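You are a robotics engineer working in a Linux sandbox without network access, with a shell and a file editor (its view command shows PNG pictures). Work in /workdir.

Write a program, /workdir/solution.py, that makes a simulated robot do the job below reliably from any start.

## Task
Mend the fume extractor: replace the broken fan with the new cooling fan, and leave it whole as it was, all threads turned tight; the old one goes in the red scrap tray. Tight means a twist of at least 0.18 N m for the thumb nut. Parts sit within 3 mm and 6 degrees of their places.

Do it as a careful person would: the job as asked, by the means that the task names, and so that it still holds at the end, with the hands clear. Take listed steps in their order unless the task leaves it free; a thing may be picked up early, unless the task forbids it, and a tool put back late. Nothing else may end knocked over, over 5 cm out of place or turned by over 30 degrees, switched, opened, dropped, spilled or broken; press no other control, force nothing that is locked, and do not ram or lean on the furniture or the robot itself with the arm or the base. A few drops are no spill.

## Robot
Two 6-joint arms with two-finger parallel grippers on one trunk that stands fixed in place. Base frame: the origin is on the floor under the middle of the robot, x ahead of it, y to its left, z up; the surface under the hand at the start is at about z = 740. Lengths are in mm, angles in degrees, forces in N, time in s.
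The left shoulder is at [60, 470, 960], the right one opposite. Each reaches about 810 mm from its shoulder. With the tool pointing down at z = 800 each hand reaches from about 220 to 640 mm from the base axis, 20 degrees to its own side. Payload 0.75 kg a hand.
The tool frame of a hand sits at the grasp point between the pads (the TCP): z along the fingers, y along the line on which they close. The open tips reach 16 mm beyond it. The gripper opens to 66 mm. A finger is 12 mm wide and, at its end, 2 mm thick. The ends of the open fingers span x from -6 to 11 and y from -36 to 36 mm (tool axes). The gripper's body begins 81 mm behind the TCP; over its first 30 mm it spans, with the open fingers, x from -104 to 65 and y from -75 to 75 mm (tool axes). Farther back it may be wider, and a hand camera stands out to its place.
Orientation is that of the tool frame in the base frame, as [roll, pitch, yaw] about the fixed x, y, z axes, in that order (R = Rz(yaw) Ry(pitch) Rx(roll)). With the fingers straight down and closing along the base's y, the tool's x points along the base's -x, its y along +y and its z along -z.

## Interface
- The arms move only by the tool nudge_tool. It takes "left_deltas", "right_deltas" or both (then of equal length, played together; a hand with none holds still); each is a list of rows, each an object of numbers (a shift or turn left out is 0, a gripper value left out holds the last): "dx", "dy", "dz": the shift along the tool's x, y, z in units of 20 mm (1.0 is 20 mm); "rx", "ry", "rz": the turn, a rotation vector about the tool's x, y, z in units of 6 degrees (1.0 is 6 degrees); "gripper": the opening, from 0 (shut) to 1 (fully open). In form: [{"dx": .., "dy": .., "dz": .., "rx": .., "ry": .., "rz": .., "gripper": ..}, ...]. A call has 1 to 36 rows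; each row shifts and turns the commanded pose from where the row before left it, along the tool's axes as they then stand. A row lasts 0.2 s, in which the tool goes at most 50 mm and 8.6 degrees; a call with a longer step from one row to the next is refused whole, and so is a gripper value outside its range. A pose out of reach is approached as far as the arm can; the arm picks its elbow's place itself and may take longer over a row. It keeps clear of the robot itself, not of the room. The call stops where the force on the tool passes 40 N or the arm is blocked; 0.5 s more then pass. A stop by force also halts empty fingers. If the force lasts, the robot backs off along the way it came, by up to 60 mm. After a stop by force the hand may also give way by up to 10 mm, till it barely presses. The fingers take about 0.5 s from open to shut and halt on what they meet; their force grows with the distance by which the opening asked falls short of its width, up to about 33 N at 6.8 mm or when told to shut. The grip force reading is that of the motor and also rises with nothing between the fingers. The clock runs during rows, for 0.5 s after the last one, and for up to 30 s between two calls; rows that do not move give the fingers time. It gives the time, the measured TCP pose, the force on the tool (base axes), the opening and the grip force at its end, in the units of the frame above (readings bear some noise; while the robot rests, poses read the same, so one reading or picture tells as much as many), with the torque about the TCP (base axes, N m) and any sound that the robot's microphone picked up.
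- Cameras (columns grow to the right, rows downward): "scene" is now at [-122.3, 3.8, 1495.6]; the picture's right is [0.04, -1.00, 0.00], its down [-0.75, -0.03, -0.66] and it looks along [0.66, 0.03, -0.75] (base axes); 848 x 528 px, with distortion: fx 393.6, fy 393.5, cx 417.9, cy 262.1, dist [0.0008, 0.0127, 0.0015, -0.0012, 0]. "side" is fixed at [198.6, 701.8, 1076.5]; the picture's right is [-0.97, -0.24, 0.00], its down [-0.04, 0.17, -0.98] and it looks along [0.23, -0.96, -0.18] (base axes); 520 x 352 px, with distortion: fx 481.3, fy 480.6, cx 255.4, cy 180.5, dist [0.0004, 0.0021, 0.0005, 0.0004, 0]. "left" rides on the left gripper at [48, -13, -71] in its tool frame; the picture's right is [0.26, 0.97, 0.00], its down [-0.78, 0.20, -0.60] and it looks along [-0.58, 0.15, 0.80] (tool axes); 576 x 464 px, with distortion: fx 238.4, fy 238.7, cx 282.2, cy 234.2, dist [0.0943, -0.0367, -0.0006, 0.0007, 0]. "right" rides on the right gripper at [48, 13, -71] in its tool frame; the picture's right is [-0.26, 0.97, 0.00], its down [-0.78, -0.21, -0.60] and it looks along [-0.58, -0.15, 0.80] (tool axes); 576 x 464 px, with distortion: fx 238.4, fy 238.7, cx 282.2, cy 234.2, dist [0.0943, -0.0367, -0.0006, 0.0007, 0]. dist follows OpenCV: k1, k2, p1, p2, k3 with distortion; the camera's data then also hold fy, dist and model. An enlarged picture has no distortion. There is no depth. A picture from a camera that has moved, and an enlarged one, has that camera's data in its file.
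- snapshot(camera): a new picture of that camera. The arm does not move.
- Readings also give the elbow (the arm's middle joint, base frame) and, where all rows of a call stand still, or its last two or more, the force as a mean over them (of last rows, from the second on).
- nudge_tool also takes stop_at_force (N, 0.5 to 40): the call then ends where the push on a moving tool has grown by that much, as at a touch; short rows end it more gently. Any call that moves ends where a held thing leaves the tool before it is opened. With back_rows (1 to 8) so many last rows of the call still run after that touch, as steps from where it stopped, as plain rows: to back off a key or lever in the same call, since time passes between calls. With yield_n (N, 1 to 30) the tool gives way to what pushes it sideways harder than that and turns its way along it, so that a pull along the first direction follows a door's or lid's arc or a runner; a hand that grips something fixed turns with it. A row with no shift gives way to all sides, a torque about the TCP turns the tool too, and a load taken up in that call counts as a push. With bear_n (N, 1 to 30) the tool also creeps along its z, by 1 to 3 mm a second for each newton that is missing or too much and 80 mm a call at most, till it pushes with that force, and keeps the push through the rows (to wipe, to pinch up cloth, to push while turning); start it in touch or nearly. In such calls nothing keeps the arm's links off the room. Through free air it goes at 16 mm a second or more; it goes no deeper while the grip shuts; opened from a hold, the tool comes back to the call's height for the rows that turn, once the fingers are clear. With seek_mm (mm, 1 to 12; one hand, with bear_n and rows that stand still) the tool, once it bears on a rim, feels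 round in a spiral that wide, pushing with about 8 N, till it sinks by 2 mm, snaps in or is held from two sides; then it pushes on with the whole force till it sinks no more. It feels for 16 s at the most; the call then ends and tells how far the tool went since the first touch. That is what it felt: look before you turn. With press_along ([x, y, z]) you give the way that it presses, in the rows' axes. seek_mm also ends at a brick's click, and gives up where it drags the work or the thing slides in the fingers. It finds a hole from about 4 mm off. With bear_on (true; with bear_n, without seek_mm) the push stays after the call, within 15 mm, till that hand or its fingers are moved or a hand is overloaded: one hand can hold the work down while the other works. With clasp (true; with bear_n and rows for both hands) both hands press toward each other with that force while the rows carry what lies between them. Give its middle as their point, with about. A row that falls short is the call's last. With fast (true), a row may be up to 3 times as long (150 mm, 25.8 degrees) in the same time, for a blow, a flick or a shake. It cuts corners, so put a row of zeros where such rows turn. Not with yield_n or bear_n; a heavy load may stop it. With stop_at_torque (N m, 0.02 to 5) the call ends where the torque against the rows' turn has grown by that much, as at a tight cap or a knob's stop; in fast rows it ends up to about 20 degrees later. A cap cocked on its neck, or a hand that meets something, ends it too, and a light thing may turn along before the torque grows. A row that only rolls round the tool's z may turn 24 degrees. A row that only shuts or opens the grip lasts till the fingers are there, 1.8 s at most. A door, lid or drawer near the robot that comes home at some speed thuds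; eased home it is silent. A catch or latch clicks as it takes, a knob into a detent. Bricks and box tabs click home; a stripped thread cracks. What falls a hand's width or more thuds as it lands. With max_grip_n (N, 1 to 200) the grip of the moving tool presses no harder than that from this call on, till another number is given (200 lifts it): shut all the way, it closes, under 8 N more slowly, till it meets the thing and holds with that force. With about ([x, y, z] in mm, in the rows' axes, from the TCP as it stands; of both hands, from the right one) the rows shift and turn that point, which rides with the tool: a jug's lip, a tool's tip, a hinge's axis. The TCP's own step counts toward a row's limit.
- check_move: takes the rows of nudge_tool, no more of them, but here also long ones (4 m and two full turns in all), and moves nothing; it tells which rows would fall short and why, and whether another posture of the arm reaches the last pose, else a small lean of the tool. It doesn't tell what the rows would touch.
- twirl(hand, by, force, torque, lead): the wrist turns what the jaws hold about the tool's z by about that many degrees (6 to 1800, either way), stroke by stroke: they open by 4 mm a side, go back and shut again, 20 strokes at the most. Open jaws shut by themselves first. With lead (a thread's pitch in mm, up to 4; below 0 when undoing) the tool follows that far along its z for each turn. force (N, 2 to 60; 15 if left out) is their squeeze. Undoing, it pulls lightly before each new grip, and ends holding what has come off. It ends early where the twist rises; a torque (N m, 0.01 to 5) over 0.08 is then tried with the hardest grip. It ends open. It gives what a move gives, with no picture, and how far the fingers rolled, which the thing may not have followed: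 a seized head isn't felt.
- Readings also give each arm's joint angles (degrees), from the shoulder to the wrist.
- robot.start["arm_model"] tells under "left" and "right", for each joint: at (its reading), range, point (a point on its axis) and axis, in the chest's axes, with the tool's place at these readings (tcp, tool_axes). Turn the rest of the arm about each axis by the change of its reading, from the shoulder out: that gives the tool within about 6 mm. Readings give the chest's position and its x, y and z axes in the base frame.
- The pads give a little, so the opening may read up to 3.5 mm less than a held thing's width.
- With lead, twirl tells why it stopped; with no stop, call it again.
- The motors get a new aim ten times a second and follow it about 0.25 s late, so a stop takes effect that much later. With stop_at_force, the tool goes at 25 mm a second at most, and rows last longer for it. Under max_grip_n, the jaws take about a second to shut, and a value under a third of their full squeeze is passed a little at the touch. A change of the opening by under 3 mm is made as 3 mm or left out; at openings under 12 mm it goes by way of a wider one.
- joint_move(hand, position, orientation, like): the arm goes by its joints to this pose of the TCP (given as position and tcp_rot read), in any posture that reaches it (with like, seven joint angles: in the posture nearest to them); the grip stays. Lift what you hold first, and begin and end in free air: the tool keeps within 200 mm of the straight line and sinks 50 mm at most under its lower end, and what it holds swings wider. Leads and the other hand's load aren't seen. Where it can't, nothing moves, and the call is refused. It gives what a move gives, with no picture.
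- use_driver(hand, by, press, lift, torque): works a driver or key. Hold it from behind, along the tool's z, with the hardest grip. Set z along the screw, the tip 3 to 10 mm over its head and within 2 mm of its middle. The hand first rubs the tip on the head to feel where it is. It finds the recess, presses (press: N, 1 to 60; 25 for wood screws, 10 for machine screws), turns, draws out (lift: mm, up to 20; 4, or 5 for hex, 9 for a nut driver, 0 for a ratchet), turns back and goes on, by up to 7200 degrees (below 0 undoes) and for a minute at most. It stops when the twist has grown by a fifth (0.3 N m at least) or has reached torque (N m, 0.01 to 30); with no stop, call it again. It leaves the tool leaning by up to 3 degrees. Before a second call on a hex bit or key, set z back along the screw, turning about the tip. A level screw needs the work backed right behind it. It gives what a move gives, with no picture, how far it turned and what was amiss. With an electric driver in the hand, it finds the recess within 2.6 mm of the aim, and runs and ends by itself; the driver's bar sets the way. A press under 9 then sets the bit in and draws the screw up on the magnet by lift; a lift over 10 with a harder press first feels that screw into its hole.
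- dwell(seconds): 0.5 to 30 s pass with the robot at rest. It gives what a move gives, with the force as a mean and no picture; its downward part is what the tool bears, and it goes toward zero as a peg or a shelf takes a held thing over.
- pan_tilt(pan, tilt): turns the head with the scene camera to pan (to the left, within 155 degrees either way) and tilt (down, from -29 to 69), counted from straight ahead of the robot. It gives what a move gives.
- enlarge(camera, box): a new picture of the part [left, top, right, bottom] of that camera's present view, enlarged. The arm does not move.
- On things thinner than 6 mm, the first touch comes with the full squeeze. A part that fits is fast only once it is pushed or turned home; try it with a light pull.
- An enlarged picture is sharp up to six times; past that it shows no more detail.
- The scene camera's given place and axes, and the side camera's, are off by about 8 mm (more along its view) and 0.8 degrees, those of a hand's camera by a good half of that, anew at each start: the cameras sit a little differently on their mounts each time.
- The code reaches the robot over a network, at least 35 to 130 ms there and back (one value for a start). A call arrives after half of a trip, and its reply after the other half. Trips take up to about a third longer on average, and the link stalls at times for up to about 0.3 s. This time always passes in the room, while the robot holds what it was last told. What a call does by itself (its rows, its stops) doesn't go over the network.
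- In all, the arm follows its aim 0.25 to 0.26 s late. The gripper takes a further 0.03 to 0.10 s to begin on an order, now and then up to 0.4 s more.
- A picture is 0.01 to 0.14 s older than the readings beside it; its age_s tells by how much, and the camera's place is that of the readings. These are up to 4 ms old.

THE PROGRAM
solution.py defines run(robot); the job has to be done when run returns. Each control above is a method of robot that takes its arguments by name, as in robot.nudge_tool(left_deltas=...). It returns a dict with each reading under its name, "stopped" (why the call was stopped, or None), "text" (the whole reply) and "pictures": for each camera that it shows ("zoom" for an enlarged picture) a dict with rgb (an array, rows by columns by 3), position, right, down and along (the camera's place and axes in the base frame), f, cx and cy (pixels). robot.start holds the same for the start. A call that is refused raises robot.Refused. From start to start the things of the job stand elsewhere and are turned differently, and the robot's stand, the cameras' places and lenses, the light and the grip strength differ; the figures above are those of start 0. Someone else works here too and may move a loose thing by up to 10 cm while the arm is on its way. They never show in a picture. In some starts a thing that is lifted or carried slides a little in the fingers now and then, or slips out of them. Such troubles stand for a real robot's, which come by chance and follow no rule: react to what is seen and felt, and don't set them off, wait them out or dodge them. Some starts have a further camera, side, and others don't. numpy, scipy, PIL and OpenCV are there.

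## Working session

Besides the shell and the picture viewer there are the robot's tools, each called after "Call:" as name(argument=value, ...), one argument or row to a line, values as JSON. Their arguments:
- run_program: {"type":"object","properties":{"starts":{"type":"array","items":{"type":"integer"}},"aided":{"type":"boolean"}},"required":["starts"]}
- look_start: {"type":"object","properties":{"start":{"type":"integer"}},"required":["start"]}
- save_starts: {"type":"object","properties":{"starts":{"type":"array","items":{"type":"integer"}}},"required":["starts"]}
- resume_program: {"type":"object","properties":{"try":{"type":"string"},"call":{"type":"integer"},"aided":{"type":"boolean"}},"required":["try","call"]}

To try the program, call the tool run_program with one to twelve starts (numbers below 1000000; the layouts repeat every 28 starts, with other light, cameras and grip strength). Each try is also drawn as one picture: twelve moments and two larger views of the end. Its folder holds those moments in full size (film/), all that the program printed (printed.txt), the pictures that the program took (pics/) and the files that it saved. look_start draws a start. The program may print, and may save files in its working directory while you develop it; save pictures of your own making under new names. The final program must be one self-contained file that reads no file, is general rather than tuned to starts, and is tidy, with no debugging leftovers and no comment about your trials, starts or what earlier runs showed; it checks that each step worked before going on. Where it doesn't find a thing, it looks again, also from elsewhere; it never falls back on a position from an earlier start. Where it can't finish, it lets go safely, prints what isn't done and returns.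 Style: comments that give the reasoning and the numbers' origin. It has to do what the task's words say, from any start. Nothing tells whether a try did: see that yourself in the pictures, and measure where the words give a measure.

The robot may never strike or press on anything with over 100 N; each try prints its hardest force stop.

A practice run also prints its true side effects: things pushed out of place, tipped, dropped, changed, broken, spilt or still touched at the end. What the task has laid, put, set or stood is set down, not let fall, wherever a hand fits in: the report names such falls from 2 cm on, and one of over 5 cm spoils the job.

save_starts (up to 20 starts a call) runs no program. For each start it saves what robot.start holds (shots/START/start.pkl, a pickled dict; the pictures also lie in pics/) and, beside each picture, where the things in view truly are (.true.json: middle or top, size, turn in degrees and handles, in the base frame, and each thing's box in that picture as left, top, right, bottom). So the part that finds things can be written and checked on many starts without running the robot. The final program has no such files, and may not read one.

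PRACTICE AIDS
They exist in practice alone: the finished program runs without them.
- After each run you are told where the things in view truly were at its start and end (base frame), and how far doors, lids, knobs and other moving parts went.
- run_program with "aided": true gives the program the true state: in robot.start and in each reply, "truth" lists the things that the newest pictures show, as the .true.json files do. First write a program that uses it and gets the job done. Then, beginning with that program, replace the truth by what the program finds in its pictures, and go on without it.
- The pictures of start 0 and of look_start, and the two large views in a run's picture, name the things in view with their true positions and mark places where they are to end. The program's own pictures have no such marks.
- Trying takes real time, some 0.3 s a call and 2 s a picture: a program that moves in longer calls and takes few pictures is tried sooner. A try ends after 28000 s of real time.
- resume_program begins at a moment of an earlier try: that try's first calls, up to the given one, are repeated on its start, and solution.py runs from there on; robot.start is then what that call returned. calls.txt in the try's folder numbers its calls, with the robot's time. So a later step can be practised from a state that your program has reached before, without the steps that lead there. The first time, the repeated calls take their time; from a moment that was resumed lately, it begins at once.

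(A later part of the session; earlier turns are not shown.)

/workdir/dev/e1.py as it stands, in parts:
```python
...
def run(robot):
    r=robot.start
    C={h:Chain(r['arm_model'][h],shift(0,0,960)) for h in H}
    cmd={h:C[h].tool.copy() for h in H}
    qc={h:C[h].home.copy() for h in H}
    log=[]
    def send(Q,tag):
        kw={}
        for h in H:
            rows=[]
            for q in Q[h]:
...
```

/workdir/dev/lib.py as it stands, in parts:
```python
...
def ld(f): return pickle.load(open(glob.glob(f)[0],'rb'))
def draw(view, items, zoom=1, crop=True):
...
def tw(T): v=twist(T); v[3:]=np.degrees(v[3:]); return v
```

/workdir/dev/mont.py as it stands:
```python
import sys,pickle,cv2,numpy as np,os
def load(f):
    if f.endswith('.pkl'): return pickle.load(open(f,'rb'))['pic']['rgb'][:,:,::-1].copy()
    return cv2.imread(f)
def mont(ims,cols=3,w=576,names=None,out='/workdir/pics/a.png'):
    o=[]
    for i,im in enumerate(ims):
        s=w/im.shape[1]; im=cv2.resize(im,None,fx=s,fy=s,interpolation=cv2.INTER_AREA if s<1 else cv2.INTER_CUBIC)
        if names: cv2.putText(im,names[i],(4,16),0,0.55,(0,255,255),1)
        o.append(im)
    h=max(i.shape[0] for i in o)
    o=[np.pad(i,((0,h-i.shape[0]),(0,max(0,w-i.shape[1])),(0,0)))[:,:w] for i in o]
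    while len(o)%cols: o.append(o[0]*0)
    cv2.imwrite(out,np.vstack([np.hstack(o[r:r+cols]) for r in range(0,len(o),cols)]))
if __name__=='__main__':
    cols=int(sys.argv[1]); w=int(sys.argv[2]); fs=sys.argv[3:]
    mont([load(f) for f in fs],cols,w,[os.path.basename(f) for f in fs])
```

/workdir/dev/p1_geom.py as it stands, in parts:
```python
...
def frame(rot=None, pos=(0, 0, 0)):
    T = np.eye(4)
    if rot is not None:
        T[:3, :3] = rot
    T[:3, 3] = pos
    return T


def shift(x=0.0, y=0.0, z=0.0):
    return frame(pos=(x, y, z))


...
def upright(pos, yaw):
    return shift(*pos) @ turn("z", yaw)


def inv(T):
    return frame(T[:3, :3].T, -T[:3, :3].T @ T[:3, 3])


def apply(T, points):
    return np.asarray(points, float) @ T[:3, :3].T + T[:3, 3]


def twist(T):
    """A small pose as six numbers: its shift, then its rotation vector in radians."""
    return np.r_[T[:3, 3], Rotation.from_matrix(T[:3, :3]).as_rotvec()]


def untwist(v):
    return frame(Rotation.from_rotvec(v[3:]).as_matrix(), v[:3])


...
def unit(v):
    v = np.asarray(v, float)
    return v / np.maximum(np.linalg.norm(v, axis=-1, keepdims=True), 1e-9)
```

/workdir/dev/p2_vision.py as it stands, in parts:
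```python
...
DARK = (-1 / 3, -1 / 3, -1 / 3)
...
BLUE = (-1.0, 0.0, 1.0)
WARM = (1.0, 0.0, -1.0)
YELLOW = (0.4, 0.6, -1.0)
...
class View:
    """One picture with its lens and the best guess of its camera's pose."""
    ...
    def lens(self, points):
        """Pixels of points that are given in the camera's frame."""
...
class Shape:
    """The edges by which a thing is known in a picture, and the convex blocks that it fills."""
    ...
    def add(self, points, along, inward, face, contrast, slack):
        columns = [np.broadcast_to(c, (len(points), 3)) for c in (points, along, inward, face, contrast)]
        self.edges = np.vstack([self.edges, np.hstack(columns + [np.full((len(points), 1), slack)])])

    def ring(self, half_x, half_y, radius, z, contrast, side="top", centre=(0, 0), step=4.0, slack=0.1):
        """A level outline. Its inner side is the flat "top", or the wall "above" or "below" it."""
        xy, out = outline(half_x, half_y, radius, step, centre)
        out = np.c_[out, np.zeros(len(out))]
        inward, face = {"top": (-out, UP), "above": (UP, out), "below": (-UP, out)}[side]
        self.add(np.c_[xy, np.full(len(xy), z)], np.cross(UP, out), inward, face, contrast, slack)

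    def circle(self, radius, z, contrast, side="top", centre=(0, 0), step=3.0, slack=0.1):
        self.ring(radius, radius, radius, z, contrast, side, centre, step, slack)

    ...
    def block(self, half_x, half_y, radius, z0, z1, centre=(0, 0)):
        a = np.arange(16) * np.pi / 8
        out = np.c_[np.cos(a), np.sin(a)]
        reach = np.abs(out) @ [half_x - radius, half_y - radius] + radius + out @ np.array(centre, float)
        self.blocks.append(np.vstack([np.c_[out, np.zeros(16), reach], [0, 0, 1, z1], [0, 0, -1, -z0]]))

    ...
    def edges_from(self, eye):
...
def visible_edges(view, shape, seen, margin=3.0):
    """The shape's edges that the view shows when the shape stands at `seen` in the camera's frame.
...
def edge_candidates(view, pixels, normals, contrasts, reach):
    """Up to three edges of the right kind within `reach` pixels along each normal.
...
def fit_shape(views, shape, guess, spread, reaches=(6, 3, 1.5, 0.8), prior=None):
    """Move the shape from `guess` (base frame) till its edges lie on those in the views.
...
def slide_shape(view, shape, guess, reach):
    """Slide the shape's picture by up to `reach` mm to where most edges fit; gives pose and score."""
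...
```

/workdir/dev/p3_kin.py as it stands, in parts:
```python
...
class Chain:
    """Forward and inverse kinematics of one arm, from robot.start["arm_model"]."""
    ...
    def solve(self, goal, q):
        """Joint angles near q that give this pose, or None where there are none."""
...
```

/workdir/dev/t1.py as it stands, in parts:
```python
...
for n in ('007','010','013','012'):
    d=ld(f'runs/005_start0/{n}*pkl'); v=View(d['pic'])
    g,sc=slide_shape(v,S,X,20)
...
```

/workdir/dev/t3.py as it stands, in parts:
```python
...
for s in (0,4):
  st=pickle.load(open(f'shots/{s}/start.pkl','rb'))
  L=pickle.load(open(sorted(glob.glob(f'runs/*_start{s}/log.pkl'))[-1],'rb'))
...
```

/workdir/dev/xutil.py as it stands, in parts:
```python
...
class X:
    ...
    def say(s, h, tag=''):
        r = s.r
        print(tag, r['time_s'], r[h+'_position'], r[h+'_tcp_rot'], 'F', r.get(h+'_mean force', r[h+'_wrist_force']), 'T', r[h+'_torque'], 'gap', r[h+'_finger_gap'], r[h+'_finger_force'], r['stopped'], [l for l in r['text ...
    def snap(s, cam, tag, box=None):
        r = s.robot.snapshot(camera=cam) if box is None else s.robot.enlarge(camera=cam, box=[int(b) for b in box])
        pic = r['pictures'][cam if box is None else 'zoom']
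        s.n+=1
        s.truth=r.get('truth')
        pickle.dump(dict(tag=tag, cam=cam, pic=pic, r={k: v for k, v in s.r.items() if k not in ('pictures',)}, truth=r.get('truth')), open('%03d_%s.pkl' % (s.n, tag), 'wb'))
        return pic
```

View /workdir/pics/a.png

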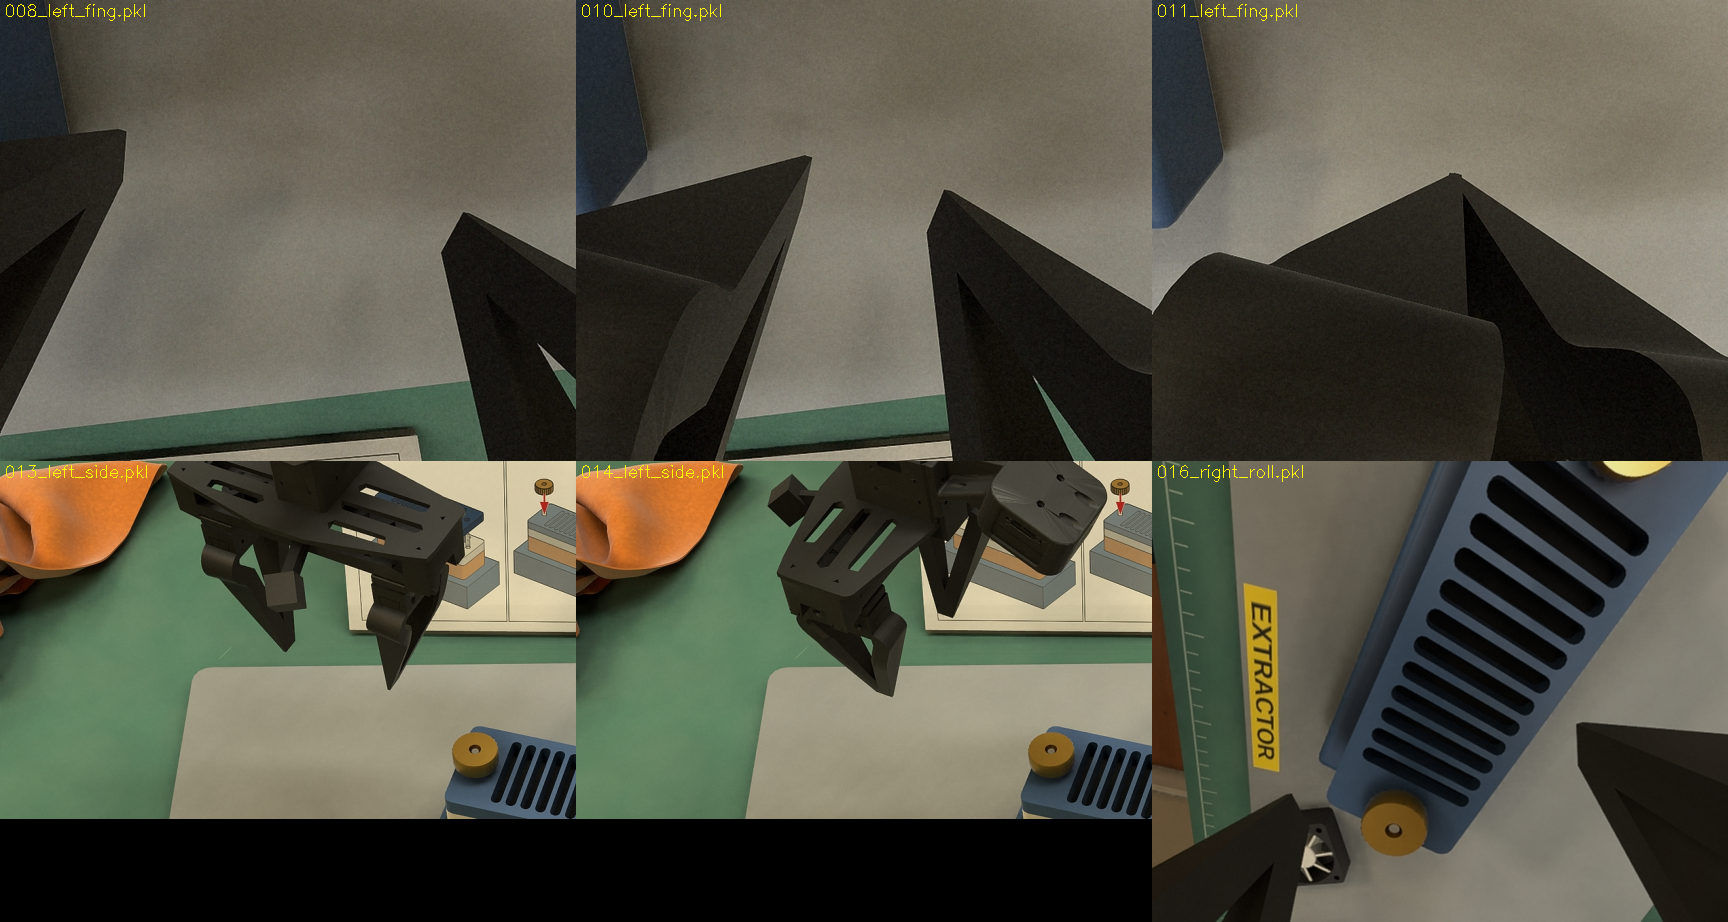

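```bash
cd /workdir; cat > dev/calib.py <<'EOF'
from scipy.spatial import cKDTree
def calibrate(make, params, obs, free=None, iters=4, spread=(20,20,20,8,8,8), sig=1.0, show=True, reach=0.8):
    """obs: list of [views(list), pose]; joint refinement of shape parameters and poses"""
    free=free or list(params)
    p0=dict(params)
    for it in range(iters):
        S=make(params); Sd=[make({**params,k:params[k]+0.02}) for k in free]
        Hs=np.zeros((len(free),)*2); gs=np.zeros(len(free)); allr=[]
        for o in obs:
            views,pose=o[0],o[1]
            F=fit_shape(views,S,pose,spread,reaches=(reach*1.5,reach,reach)); o[1]=pose=F.pose
            JJ=[];rr=[];ww=[]
            for v in views:
                seen=inv(v.pose)@pose
                pts,pix,nrm,con,sl=visible_edges(v,S,seen)
                if len(pts)<4: continue
                sc=v.f[0]/np.median(pts[:,2]); win=max(reach*sc,2.5)
                off,st=edge_candidates(v,pix,nrm,con,win)
                m=np.where(st>0,off,1e6); m=m[np.arange(len(m)),np.argmin(abs(m),1)]
                loc=apply(inv(seen),pts)
                J=[np.sum((v.lens(apply(seen@untwist(e*1e-3),loc))-pix)*nrm,1)/1e-3 for e in np.eye(6)]
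                eye=inv(seen)[:3,3]
                for D in Sd:
                    E=D.edges_from(eye); d,i=cKDTree(np.c_[E[:,:3],E[:,12:15]]).query(np.c_[loc,con])
                    J.append(np.where(d<0.2,np.sum((v.lens(apply(seen,E[i,:3]))-pix)*nrm,1)/0.02,0))
                noise=np.hypot(.35,sl*sc)
                w=np.maximum(1-(m/(win*1.2))**2,0)**2/noise**2/(1+(m/noise/2)**2)
                JJ.append(np.stack(J,1)); rr.append(np.where(w>0,m,0)); ww.append(w); allr.append((m/sc)[w>0])
            J=np.vstack(JJ);r=np.concatenate(rr);w=np.concatenate(ww)
            Hh=J.T@(w[:,None]*J); g=J.T@(w*r)
            A=np.linalg.inv(Hh[:6,:6]+np.diag(1/np.r_[spread[:3],np.radians(spread[3:])]**2))
            Hs+=Hh[6:,6:]-Hh[6:,:6]@A@Hh[:6,6:]; gs+=g[6:]-Hh[6:,:6]@A@g[:6]
        Hs+=np.eye(len(free))/sig**2; gs-=np.array([params[k]-p0[k] for k in free])/sig**2
        d=np.linalg.solve(Hs,gs)
        for k,x in zip(free,d): params[k]+=x
    if show: print({k:'%.2f~%.2f'%(params[k],s) for k,s in zip(free,np.sqrt(np.diag(np.linalg.inv(Hs))))},'med res mm',np.median(np.abs(np.concatenate(allr))))
    return params
EOF
cat > dev/t4.py <<'EOF'
exec(open('/workdir/dev/lib.py').read()); exec(open('/workdir/dev/calib.py').read())
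def make(p):
    S=Shape()
    S.ring(76,p['hy'],p['r'],p['z2'],BLUE,'above',step=3); S.ring(76,p['hy'],p['r'],p['z1'],WARM,'below',step=3); S.ring(76,p['hy'],p['r'],p['z0'],WARM,'above',step=3); S.ring(p['gx'],p['gy'],p['r'],87,BLUE,'top',slack=.3,step=3)
    S.block(76,29,6,40,87)
    for k in range(12): S.ring(p['sw'],p['sl'],p['sw'],87,DARK,centre=((k-5.5)*p['sp']/10,0),step=5)
    S.ring(p['bx'],p['by'],p['br'],p['bz'],BLUE,'top',slack=.6); S.ring(p['bx0'],p['by0'],5,p['bz0'],BLUE,'above',slack=.8); S.block(88,40,5,3,38)
    for x in(-p['nx'],p['nx']):
        S.circle(p['nr'],p['nz'],YELLOW,centre=(x,0)); S.block(12.8,12.8,12.8,90,100.5,(x,0)); S.circle(p['hr'],p['nz'],DARK,centre=(x,0),step=1.5)
        S.circle(p['nr2'],p['nb'],YELLOW,'above',centre=(x,0))
    return S
P=dict(hy=29,r=6,z2=77,z1=64,z0=40,gx=76,gy=29,sw=2.65,sl=22.5,sp=85.8,bx=90,by=42,br=5,bz=39,bx0=90,by0=42,bz0=3,nx=65,nr=13,nz=101,hr=3,nr2=13,nb=89)
S=make(P); obs=[]; meta=[]
for pat,X in (('runs/008_start20/*roll.pkl',upright((405,4,748),-104.7)),('runs/008_start20/*scz.pkl',upright((405,4,748),-104.7)),('runs/005_start0/01[023]*.pkl',upright((479.4,77.4,748),-127.3))):
  for f in sorted(glob.glob(pat)):
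    d=ld(f); v=View(d['pic'])
    S0=make(P); S0.edges=S0.edges[S0.edges[:,12]!=DARK[0]]
    g,sc=slide_shape(v,S0,X,22)
    F=fit_shape([v],S0,g,[10,10,10,6,6,6],reaches=(6,4,3,2))
    F=fit_shape([v],S,F.pose,[10,10,10,6,6,6],reaches=(2,1.5,.8,.8))
    print(f[-18:],round(sc,2),round(F.share,2),F.count,tw(inv(X)@F.pose))
    if F.share>.6: obs.append([[v],F.pose]); meta.append(d)
calibrate(make,P,obs,iters=5)
S=make(P)
mont([draw(o[0][0],[(S,o[1])],1.5) for o in obs[1::3]],3,570)
pickle.dump([(m['cam'],m['tag'],m['r'],o[0][0].pose,o[1]) for m,o in zip(meta,obs)],open('dev/roll.pkl','wb'))
EOF
python3 dev/t4.py
```

```text
/003_left_roll.pkl 0.4 0.83 455 [-10.77  -0.04  -0.6   -0.46   1.86  -2.28]
/004_left_roll.pkl 0.47 0.85 595 [-8.85 -4.85 -1.43 -1.33  0.69 -2.52]
/005_left_roll.pkl 0.35 0.85 450 [-4.26 -6.31 -0.78 -0.56  0.04 -2.68]
/006_left_roll.pkl 0.3 0.78 423 [-1.07 -5.52 -0.86 -1.54  0.22 -2.38]
/007_left_roll.pkl 0.37 0.82 439 [-0.81 -3.12 -0.82 -1.24  0.52 -2.47]
015_right_roll.pkl 0.55 0.86 378 [-8.76  3.72  2.17  1.29  1.16  0.03]
016_right_roll.pkl 0.57 0.81 378 [-9.43  4.04  2.12  2.66  1.07  0.26]
017_right_roll.pkl 0.72 0.77 426 [-8.25  3.11  1.92  2.68  0.81  0.04]
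018_right_roll.pkl 0.44 0.85 479 [-6.79  2.95  1.88  2.71  0.97 -0.05]
019_right_roll.pkl 0.54 0.79 440 [-6.14  2.84  1.87  1.5   1.08  0.25]
tart20/002_scz.pkl 0.7 0.78 624 [-6.17 -8.12  7.9   0.55  0.26  0.4 ]
start0/010_n53.pkl 0.4 0.87 553 [-2.09  8.34 -0.95  0.42  0.73 -3.77]
start0/012_c53.pkl 0.33 0.9 508 [-3.3   4.42 -1.6   0.49  0.65 -3.68]
tart0/013_c-37.pkl 0.27 0.87 490 [ 2.05  3.39 -1.62 -0.02  0.88 -3.66]
{'hy': '28.94~0.03', 'r': '5.67~0.10', 'z2': '77.08~0.08', 'z1': '63.92~0.08', 'z0': '40.15~0.10', 'gx': '75.93~0.06', 'gy': '29.01~0.02', 'sw': '2.87~0.00', 'sl': '22.76~0.02', 'sp': '85.94~0.06', 'bx': '89.83~0.08', 'by': '41.87~0.04', 'br': '4.60~0.33', 'bz': '37.15~0.18', 'bx0': '90.00~1.00', 'by0': '42.00~1.00', 'bz0': '3.00~1.00', 'nx': '64.94~0.05', 'nr': '12.47~0.01', 'nz': '100.91~0.03', 'hr': '3.31~0.02', 'nr2': '11.49~0.10', 'nb': '87.64~0.23'} med res mm 0.04072610826716666
```

View /workdir/pics/a.png

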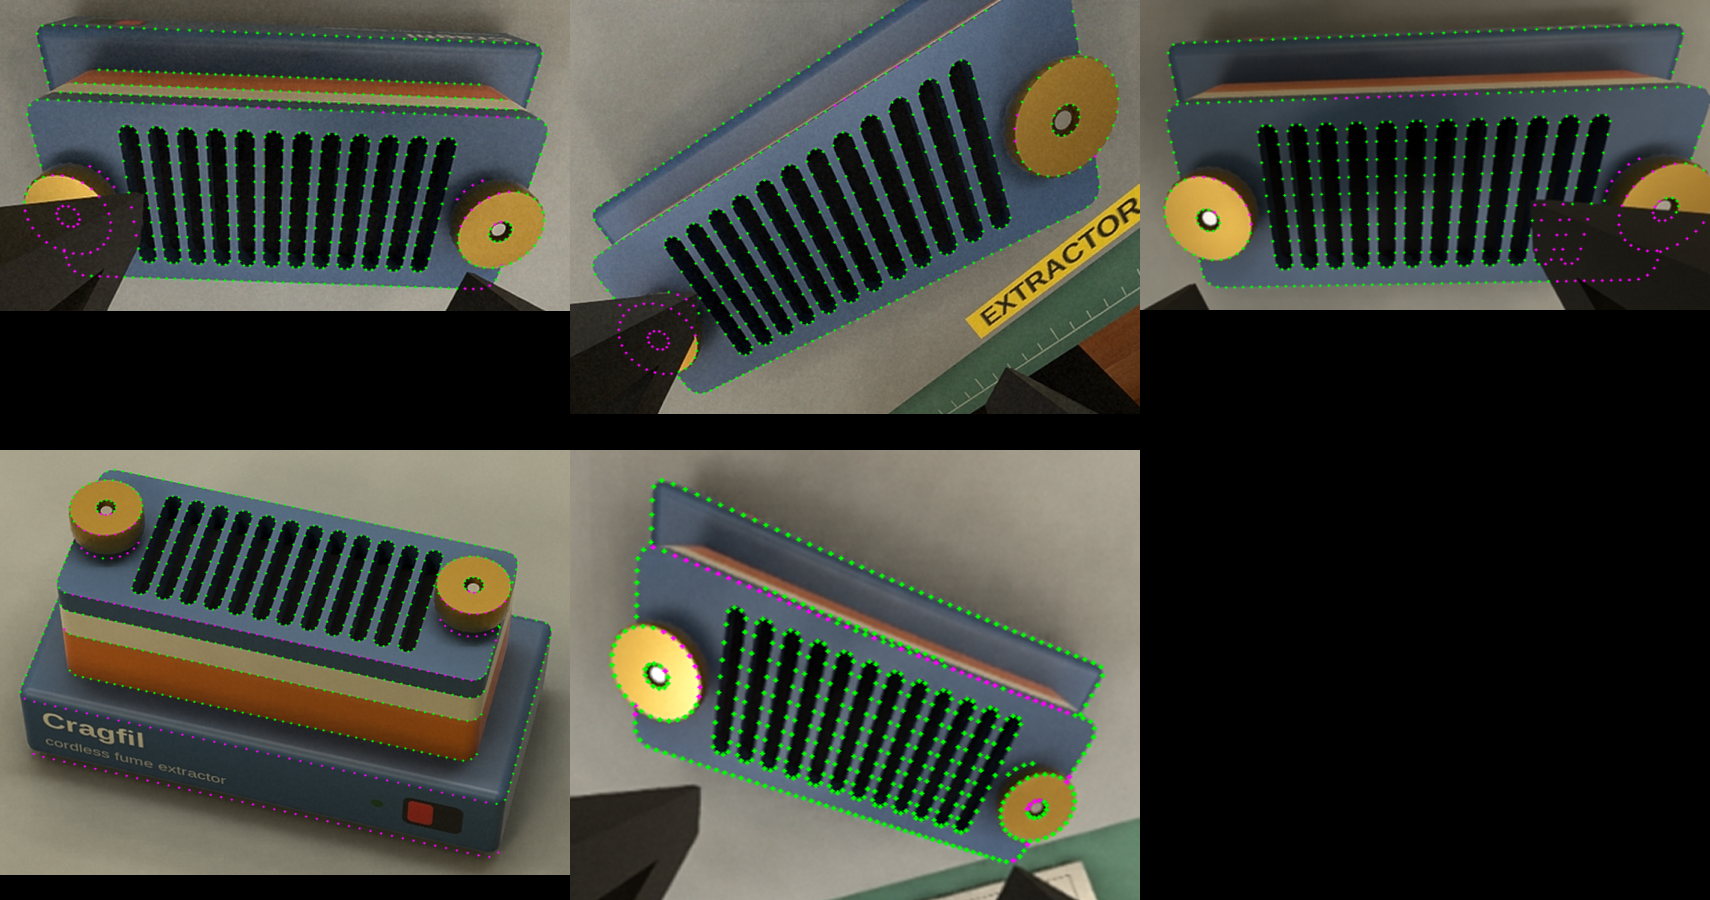

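```bash
cd /workdir; cat > dev/t5.py <<'EOF'
exec(open('/workdir/dev/lib.py').read())
from scipy.optimize import least_squares
def nominal(h):
    s=1 if h=='left' else -1
    ax=np.array([[0.26*s,0.97,0],[-0.78,0.205*s,-0.60],[-0.58,0.15*s,0.80]]).T
    return frame(Rotation.from_matrix(ax).as_matrix(),(48,-13*s,-71))
# precise nominal from start data
M={}
for h in ('left','right'):
    A=[]
    for s in range(28):
        st=pickle.load(open(f'shots/{s}/start.pkl','rb'))
        A.append(twist(inv(nominal(h))@inv(Chain(st['arm_model'][h],shift(0,0,960)).tool)@View(st['pictures'][h]).pose))
    M[h]=nominal(h)@untwist(np.mean(A,0)); print(h,M[h][:3,3],np.degrees(twist(M[h])[3:]),np.std(A,0), Rotation.from_matrix(M[h][:3,:3]).as_euler('xyz',degrees=True))
names=['xa','t','sxa','sya','xc','sxc','syc','y0']
P=np.array([6,1.5,0.3,0.35,-6,-0.0,0,0])
def lines(P,g):
    xa,t,sxa,sya,xc,sxc,syc,y0=P; L=[]
    for s in (1,-1):
        y=g/2+y0
        L.append((np.array([xa+2*sxa,s*(y+t+2*sya),14]),np.array([xa+26*sxa,s*(y+t+26*sya),-10]),(0,-s,0)))
        L.append((np.array([xa-1.5,s*y,16]),np.array([xc+1.5,s*y,16]),(0,s,-1)))
        L.append((np.array([xc+2*sxc,s*(y+2*syc),14]),np.array([xc+30*sxc,s*(y+30*syc),-14]),(1,s,0)))
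    return L
def shape(P,g):
    S=Shape()
    for a,b,inw in lines(P,g):
        n=14; S.add(a+np.linspace(0,1,n)[:,None]*(b-a),unit(b-a),unit(inw),unit([48,0,-71]),DARK,0.05)
    return S
obs=[]
for h in ('left','right'):
    o=[]
    for f in sorted(glob.glob(f'runs/008_start20/*{h}_fing.pkl'))[:2]:
        d=ld(f); v=View(d['pic']); v.pose=M[h]; o.append((v,d['r'][h+'_finger_gap']))
    obs.append([h,o,np.eye(4)])
for h,ns in (('left',('001','002')),('right',('018','019'))):
    o=[]
    for n in ns:
        d=ld(f'runs/005_start0/{n}*pkl'); v=View(d['pic']); v.pose=M[h]; o.append((v,d['r'][h+'_finger_gap']))
    obs.append([h,o,np.eye(4)])
for o in obs:
    v,g=o[1][0]; S=shape(P,g); G,sc=slide_shape(v,S,np.eye(4),8)
    o[2]=fit_shape([v],S,G,[5,5,5,.5,.5,.5],reaches=(4,3,2,2),prior=np.eye(4)).pose
for it,reach in enumerate((3,2,1,.6,.5)):
    E=[]
    for k,(h,o,T) in enumerate(obs):
        for v,g in o:
            for li,(a,b,inw) in enumerate(lines(P,g)):
                S=Shape(); S.add(a+np.linspace(0,1,20)[:,None]*(b-a),unit(b-a),unit(inw),unit([48,0,-71]),DARK,0.05)
                pts,pix,nrm,con,sl=visible_edges(v,S,inv(v.pose)@T)
                off,st=edge_candidates(v,pix,nrm,con,max(2.5,reach*v.f[0]/90)); ok=st[:,0]>0.3
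                if ok.sum()>3: E.append((k,v,g,li,v.rays((pix+off[:,:1]*nrm)[ok])))
    def res(x):
        PP=x[:8]; r=[]
        for k,v,g,li,rays in E:
            T=inv(v.pose)@untwist(x[8+6*k:14+6*k]); a,b,_=lines(PP,g)[li]; n=unit(np.cross(apply(T,a),apply(T,b)))
            r.append(rays@n*v.f[0]/.4)
        for k in range(len(obs)): r.append(x[8+6*k:14+6*k]/np.r_[4,4,4,[np.radians(.3)]*3])
        r.append([(PP[0]+PP[4])*100])
        return np.concatenate(r)
    sol=least_squares(res,np.r_[P,np.concatenate([twist(o[2]) for o in obs])],loss='soft_l1',x_scale='jac')
    P=sol.x[:8]
    for k,o in enumerate(obs): o[2]=untwist(sol.x[8+6*k:14+6*k])
    print({n:round(float(p),3) for n,p in zip(names,P)},np.median(abs(sol.fun)))
for o in obs: print(o[0],tw(o[2]))
mont([draw(o[1][0][0],[(shape(P,66),o[2])],2) for o in obs],2,600)
for h in ('left','right'):
  A=[]
  for s in range(28):
    st=pickle.load(open(f'shots/{s}/start.pkl','rb')); v=View(st['pictures'][h]); v.pose=M[h]; S=shape(P,66)
    G,sc=slide_shape(v,S,np.eye(4),12)
    F=fit_shape([v],S,G,[5,5,5,.5,.5,.5],reaches=(4,3,2,1,.8),prior=np.eye(4))
    if F.share>.7: A.append(tw(F.pose))
  print(h,len(A),np.mean(A,0),np.std(A,0),np.abs(A).max(0))
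EOF
python3 dev/t5.py
```

```text
left [ 48.17 -12.45 -71.32] [-31.16 -23.97  72.45] [0.59 0.61 0.45 0.   0.   0.  ] [-36.64   0.01  75.18]
right [ 47.87  12.65 -70.85] [-25.68 -33.37 100.81] [0.3  0.22 0.32 0.   0.   0.  ] [-36.63   0.01 104.85]
{'xa': 4.928, 't': 2.167, 'sxa': 0.197, 'sya': 0.425, 'xc': -4.928, 'sxc': -0.362, 'syc': 0.098, 'y0': -0.072} 0.17627097988492196
{'xa': 4.917, 't': 2.215, 'sxa': 0.201, 'sya': 0.428, 'xc': -4.917, 'sxc': -0.358, 'syc': 0.098, 'y0': -0.077} 0.1311841497731977
{'xa': 4.914, 't': 2.228, 'sxa': 0.201, 'sya': 0.428, 'xc': -4.914, 'sxc': -0.358, 'syc': 0.098, 'y0': -0.08} 0.12946203598823516
{'xa': 4.913, 't': 2.232, 'sxa': 0.201, 'sya': 0.428, 'xc': -4.913, 'sxc': -0.358, 'syc': 0.098, 'y0': -0.081} 0.1279649365553266
{'xa': 4.913, 't': 2.231, 'sxa': 0.201, 'sya': 0.428, 'xc': -4.913, 'sxc': -0.358, 'syc': 0.098, 'y0': -0.081} 0.12874869477444673
left [ 5.14  3.59  0.79  0.17  0.47 -0.47]
right [ 4.4   1.17 -1.79 -0.01 -0.18  0.15]
left [ 0.26 -2.12  2.08  0.28 -0.    0.48]
right [-0.96 -3.58  4.42  0.21  0.01  0.57]
left 23 [ 3.33  0.97 -0.52  0.   -0.09  0.15] [3.05 3.59 3.68 0.28 0.26 0.55] [10.81  7.5   9.36  1.01  0.66  1.5 ]
right 25 [ 2.35 -0.48 -0.01 -0.06 -0.02  0.06] [2.93 2.94 3.68 0.24 0.2  0.57] [6.48 7.4  6.63 0.6  0.4  2.  ]
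```

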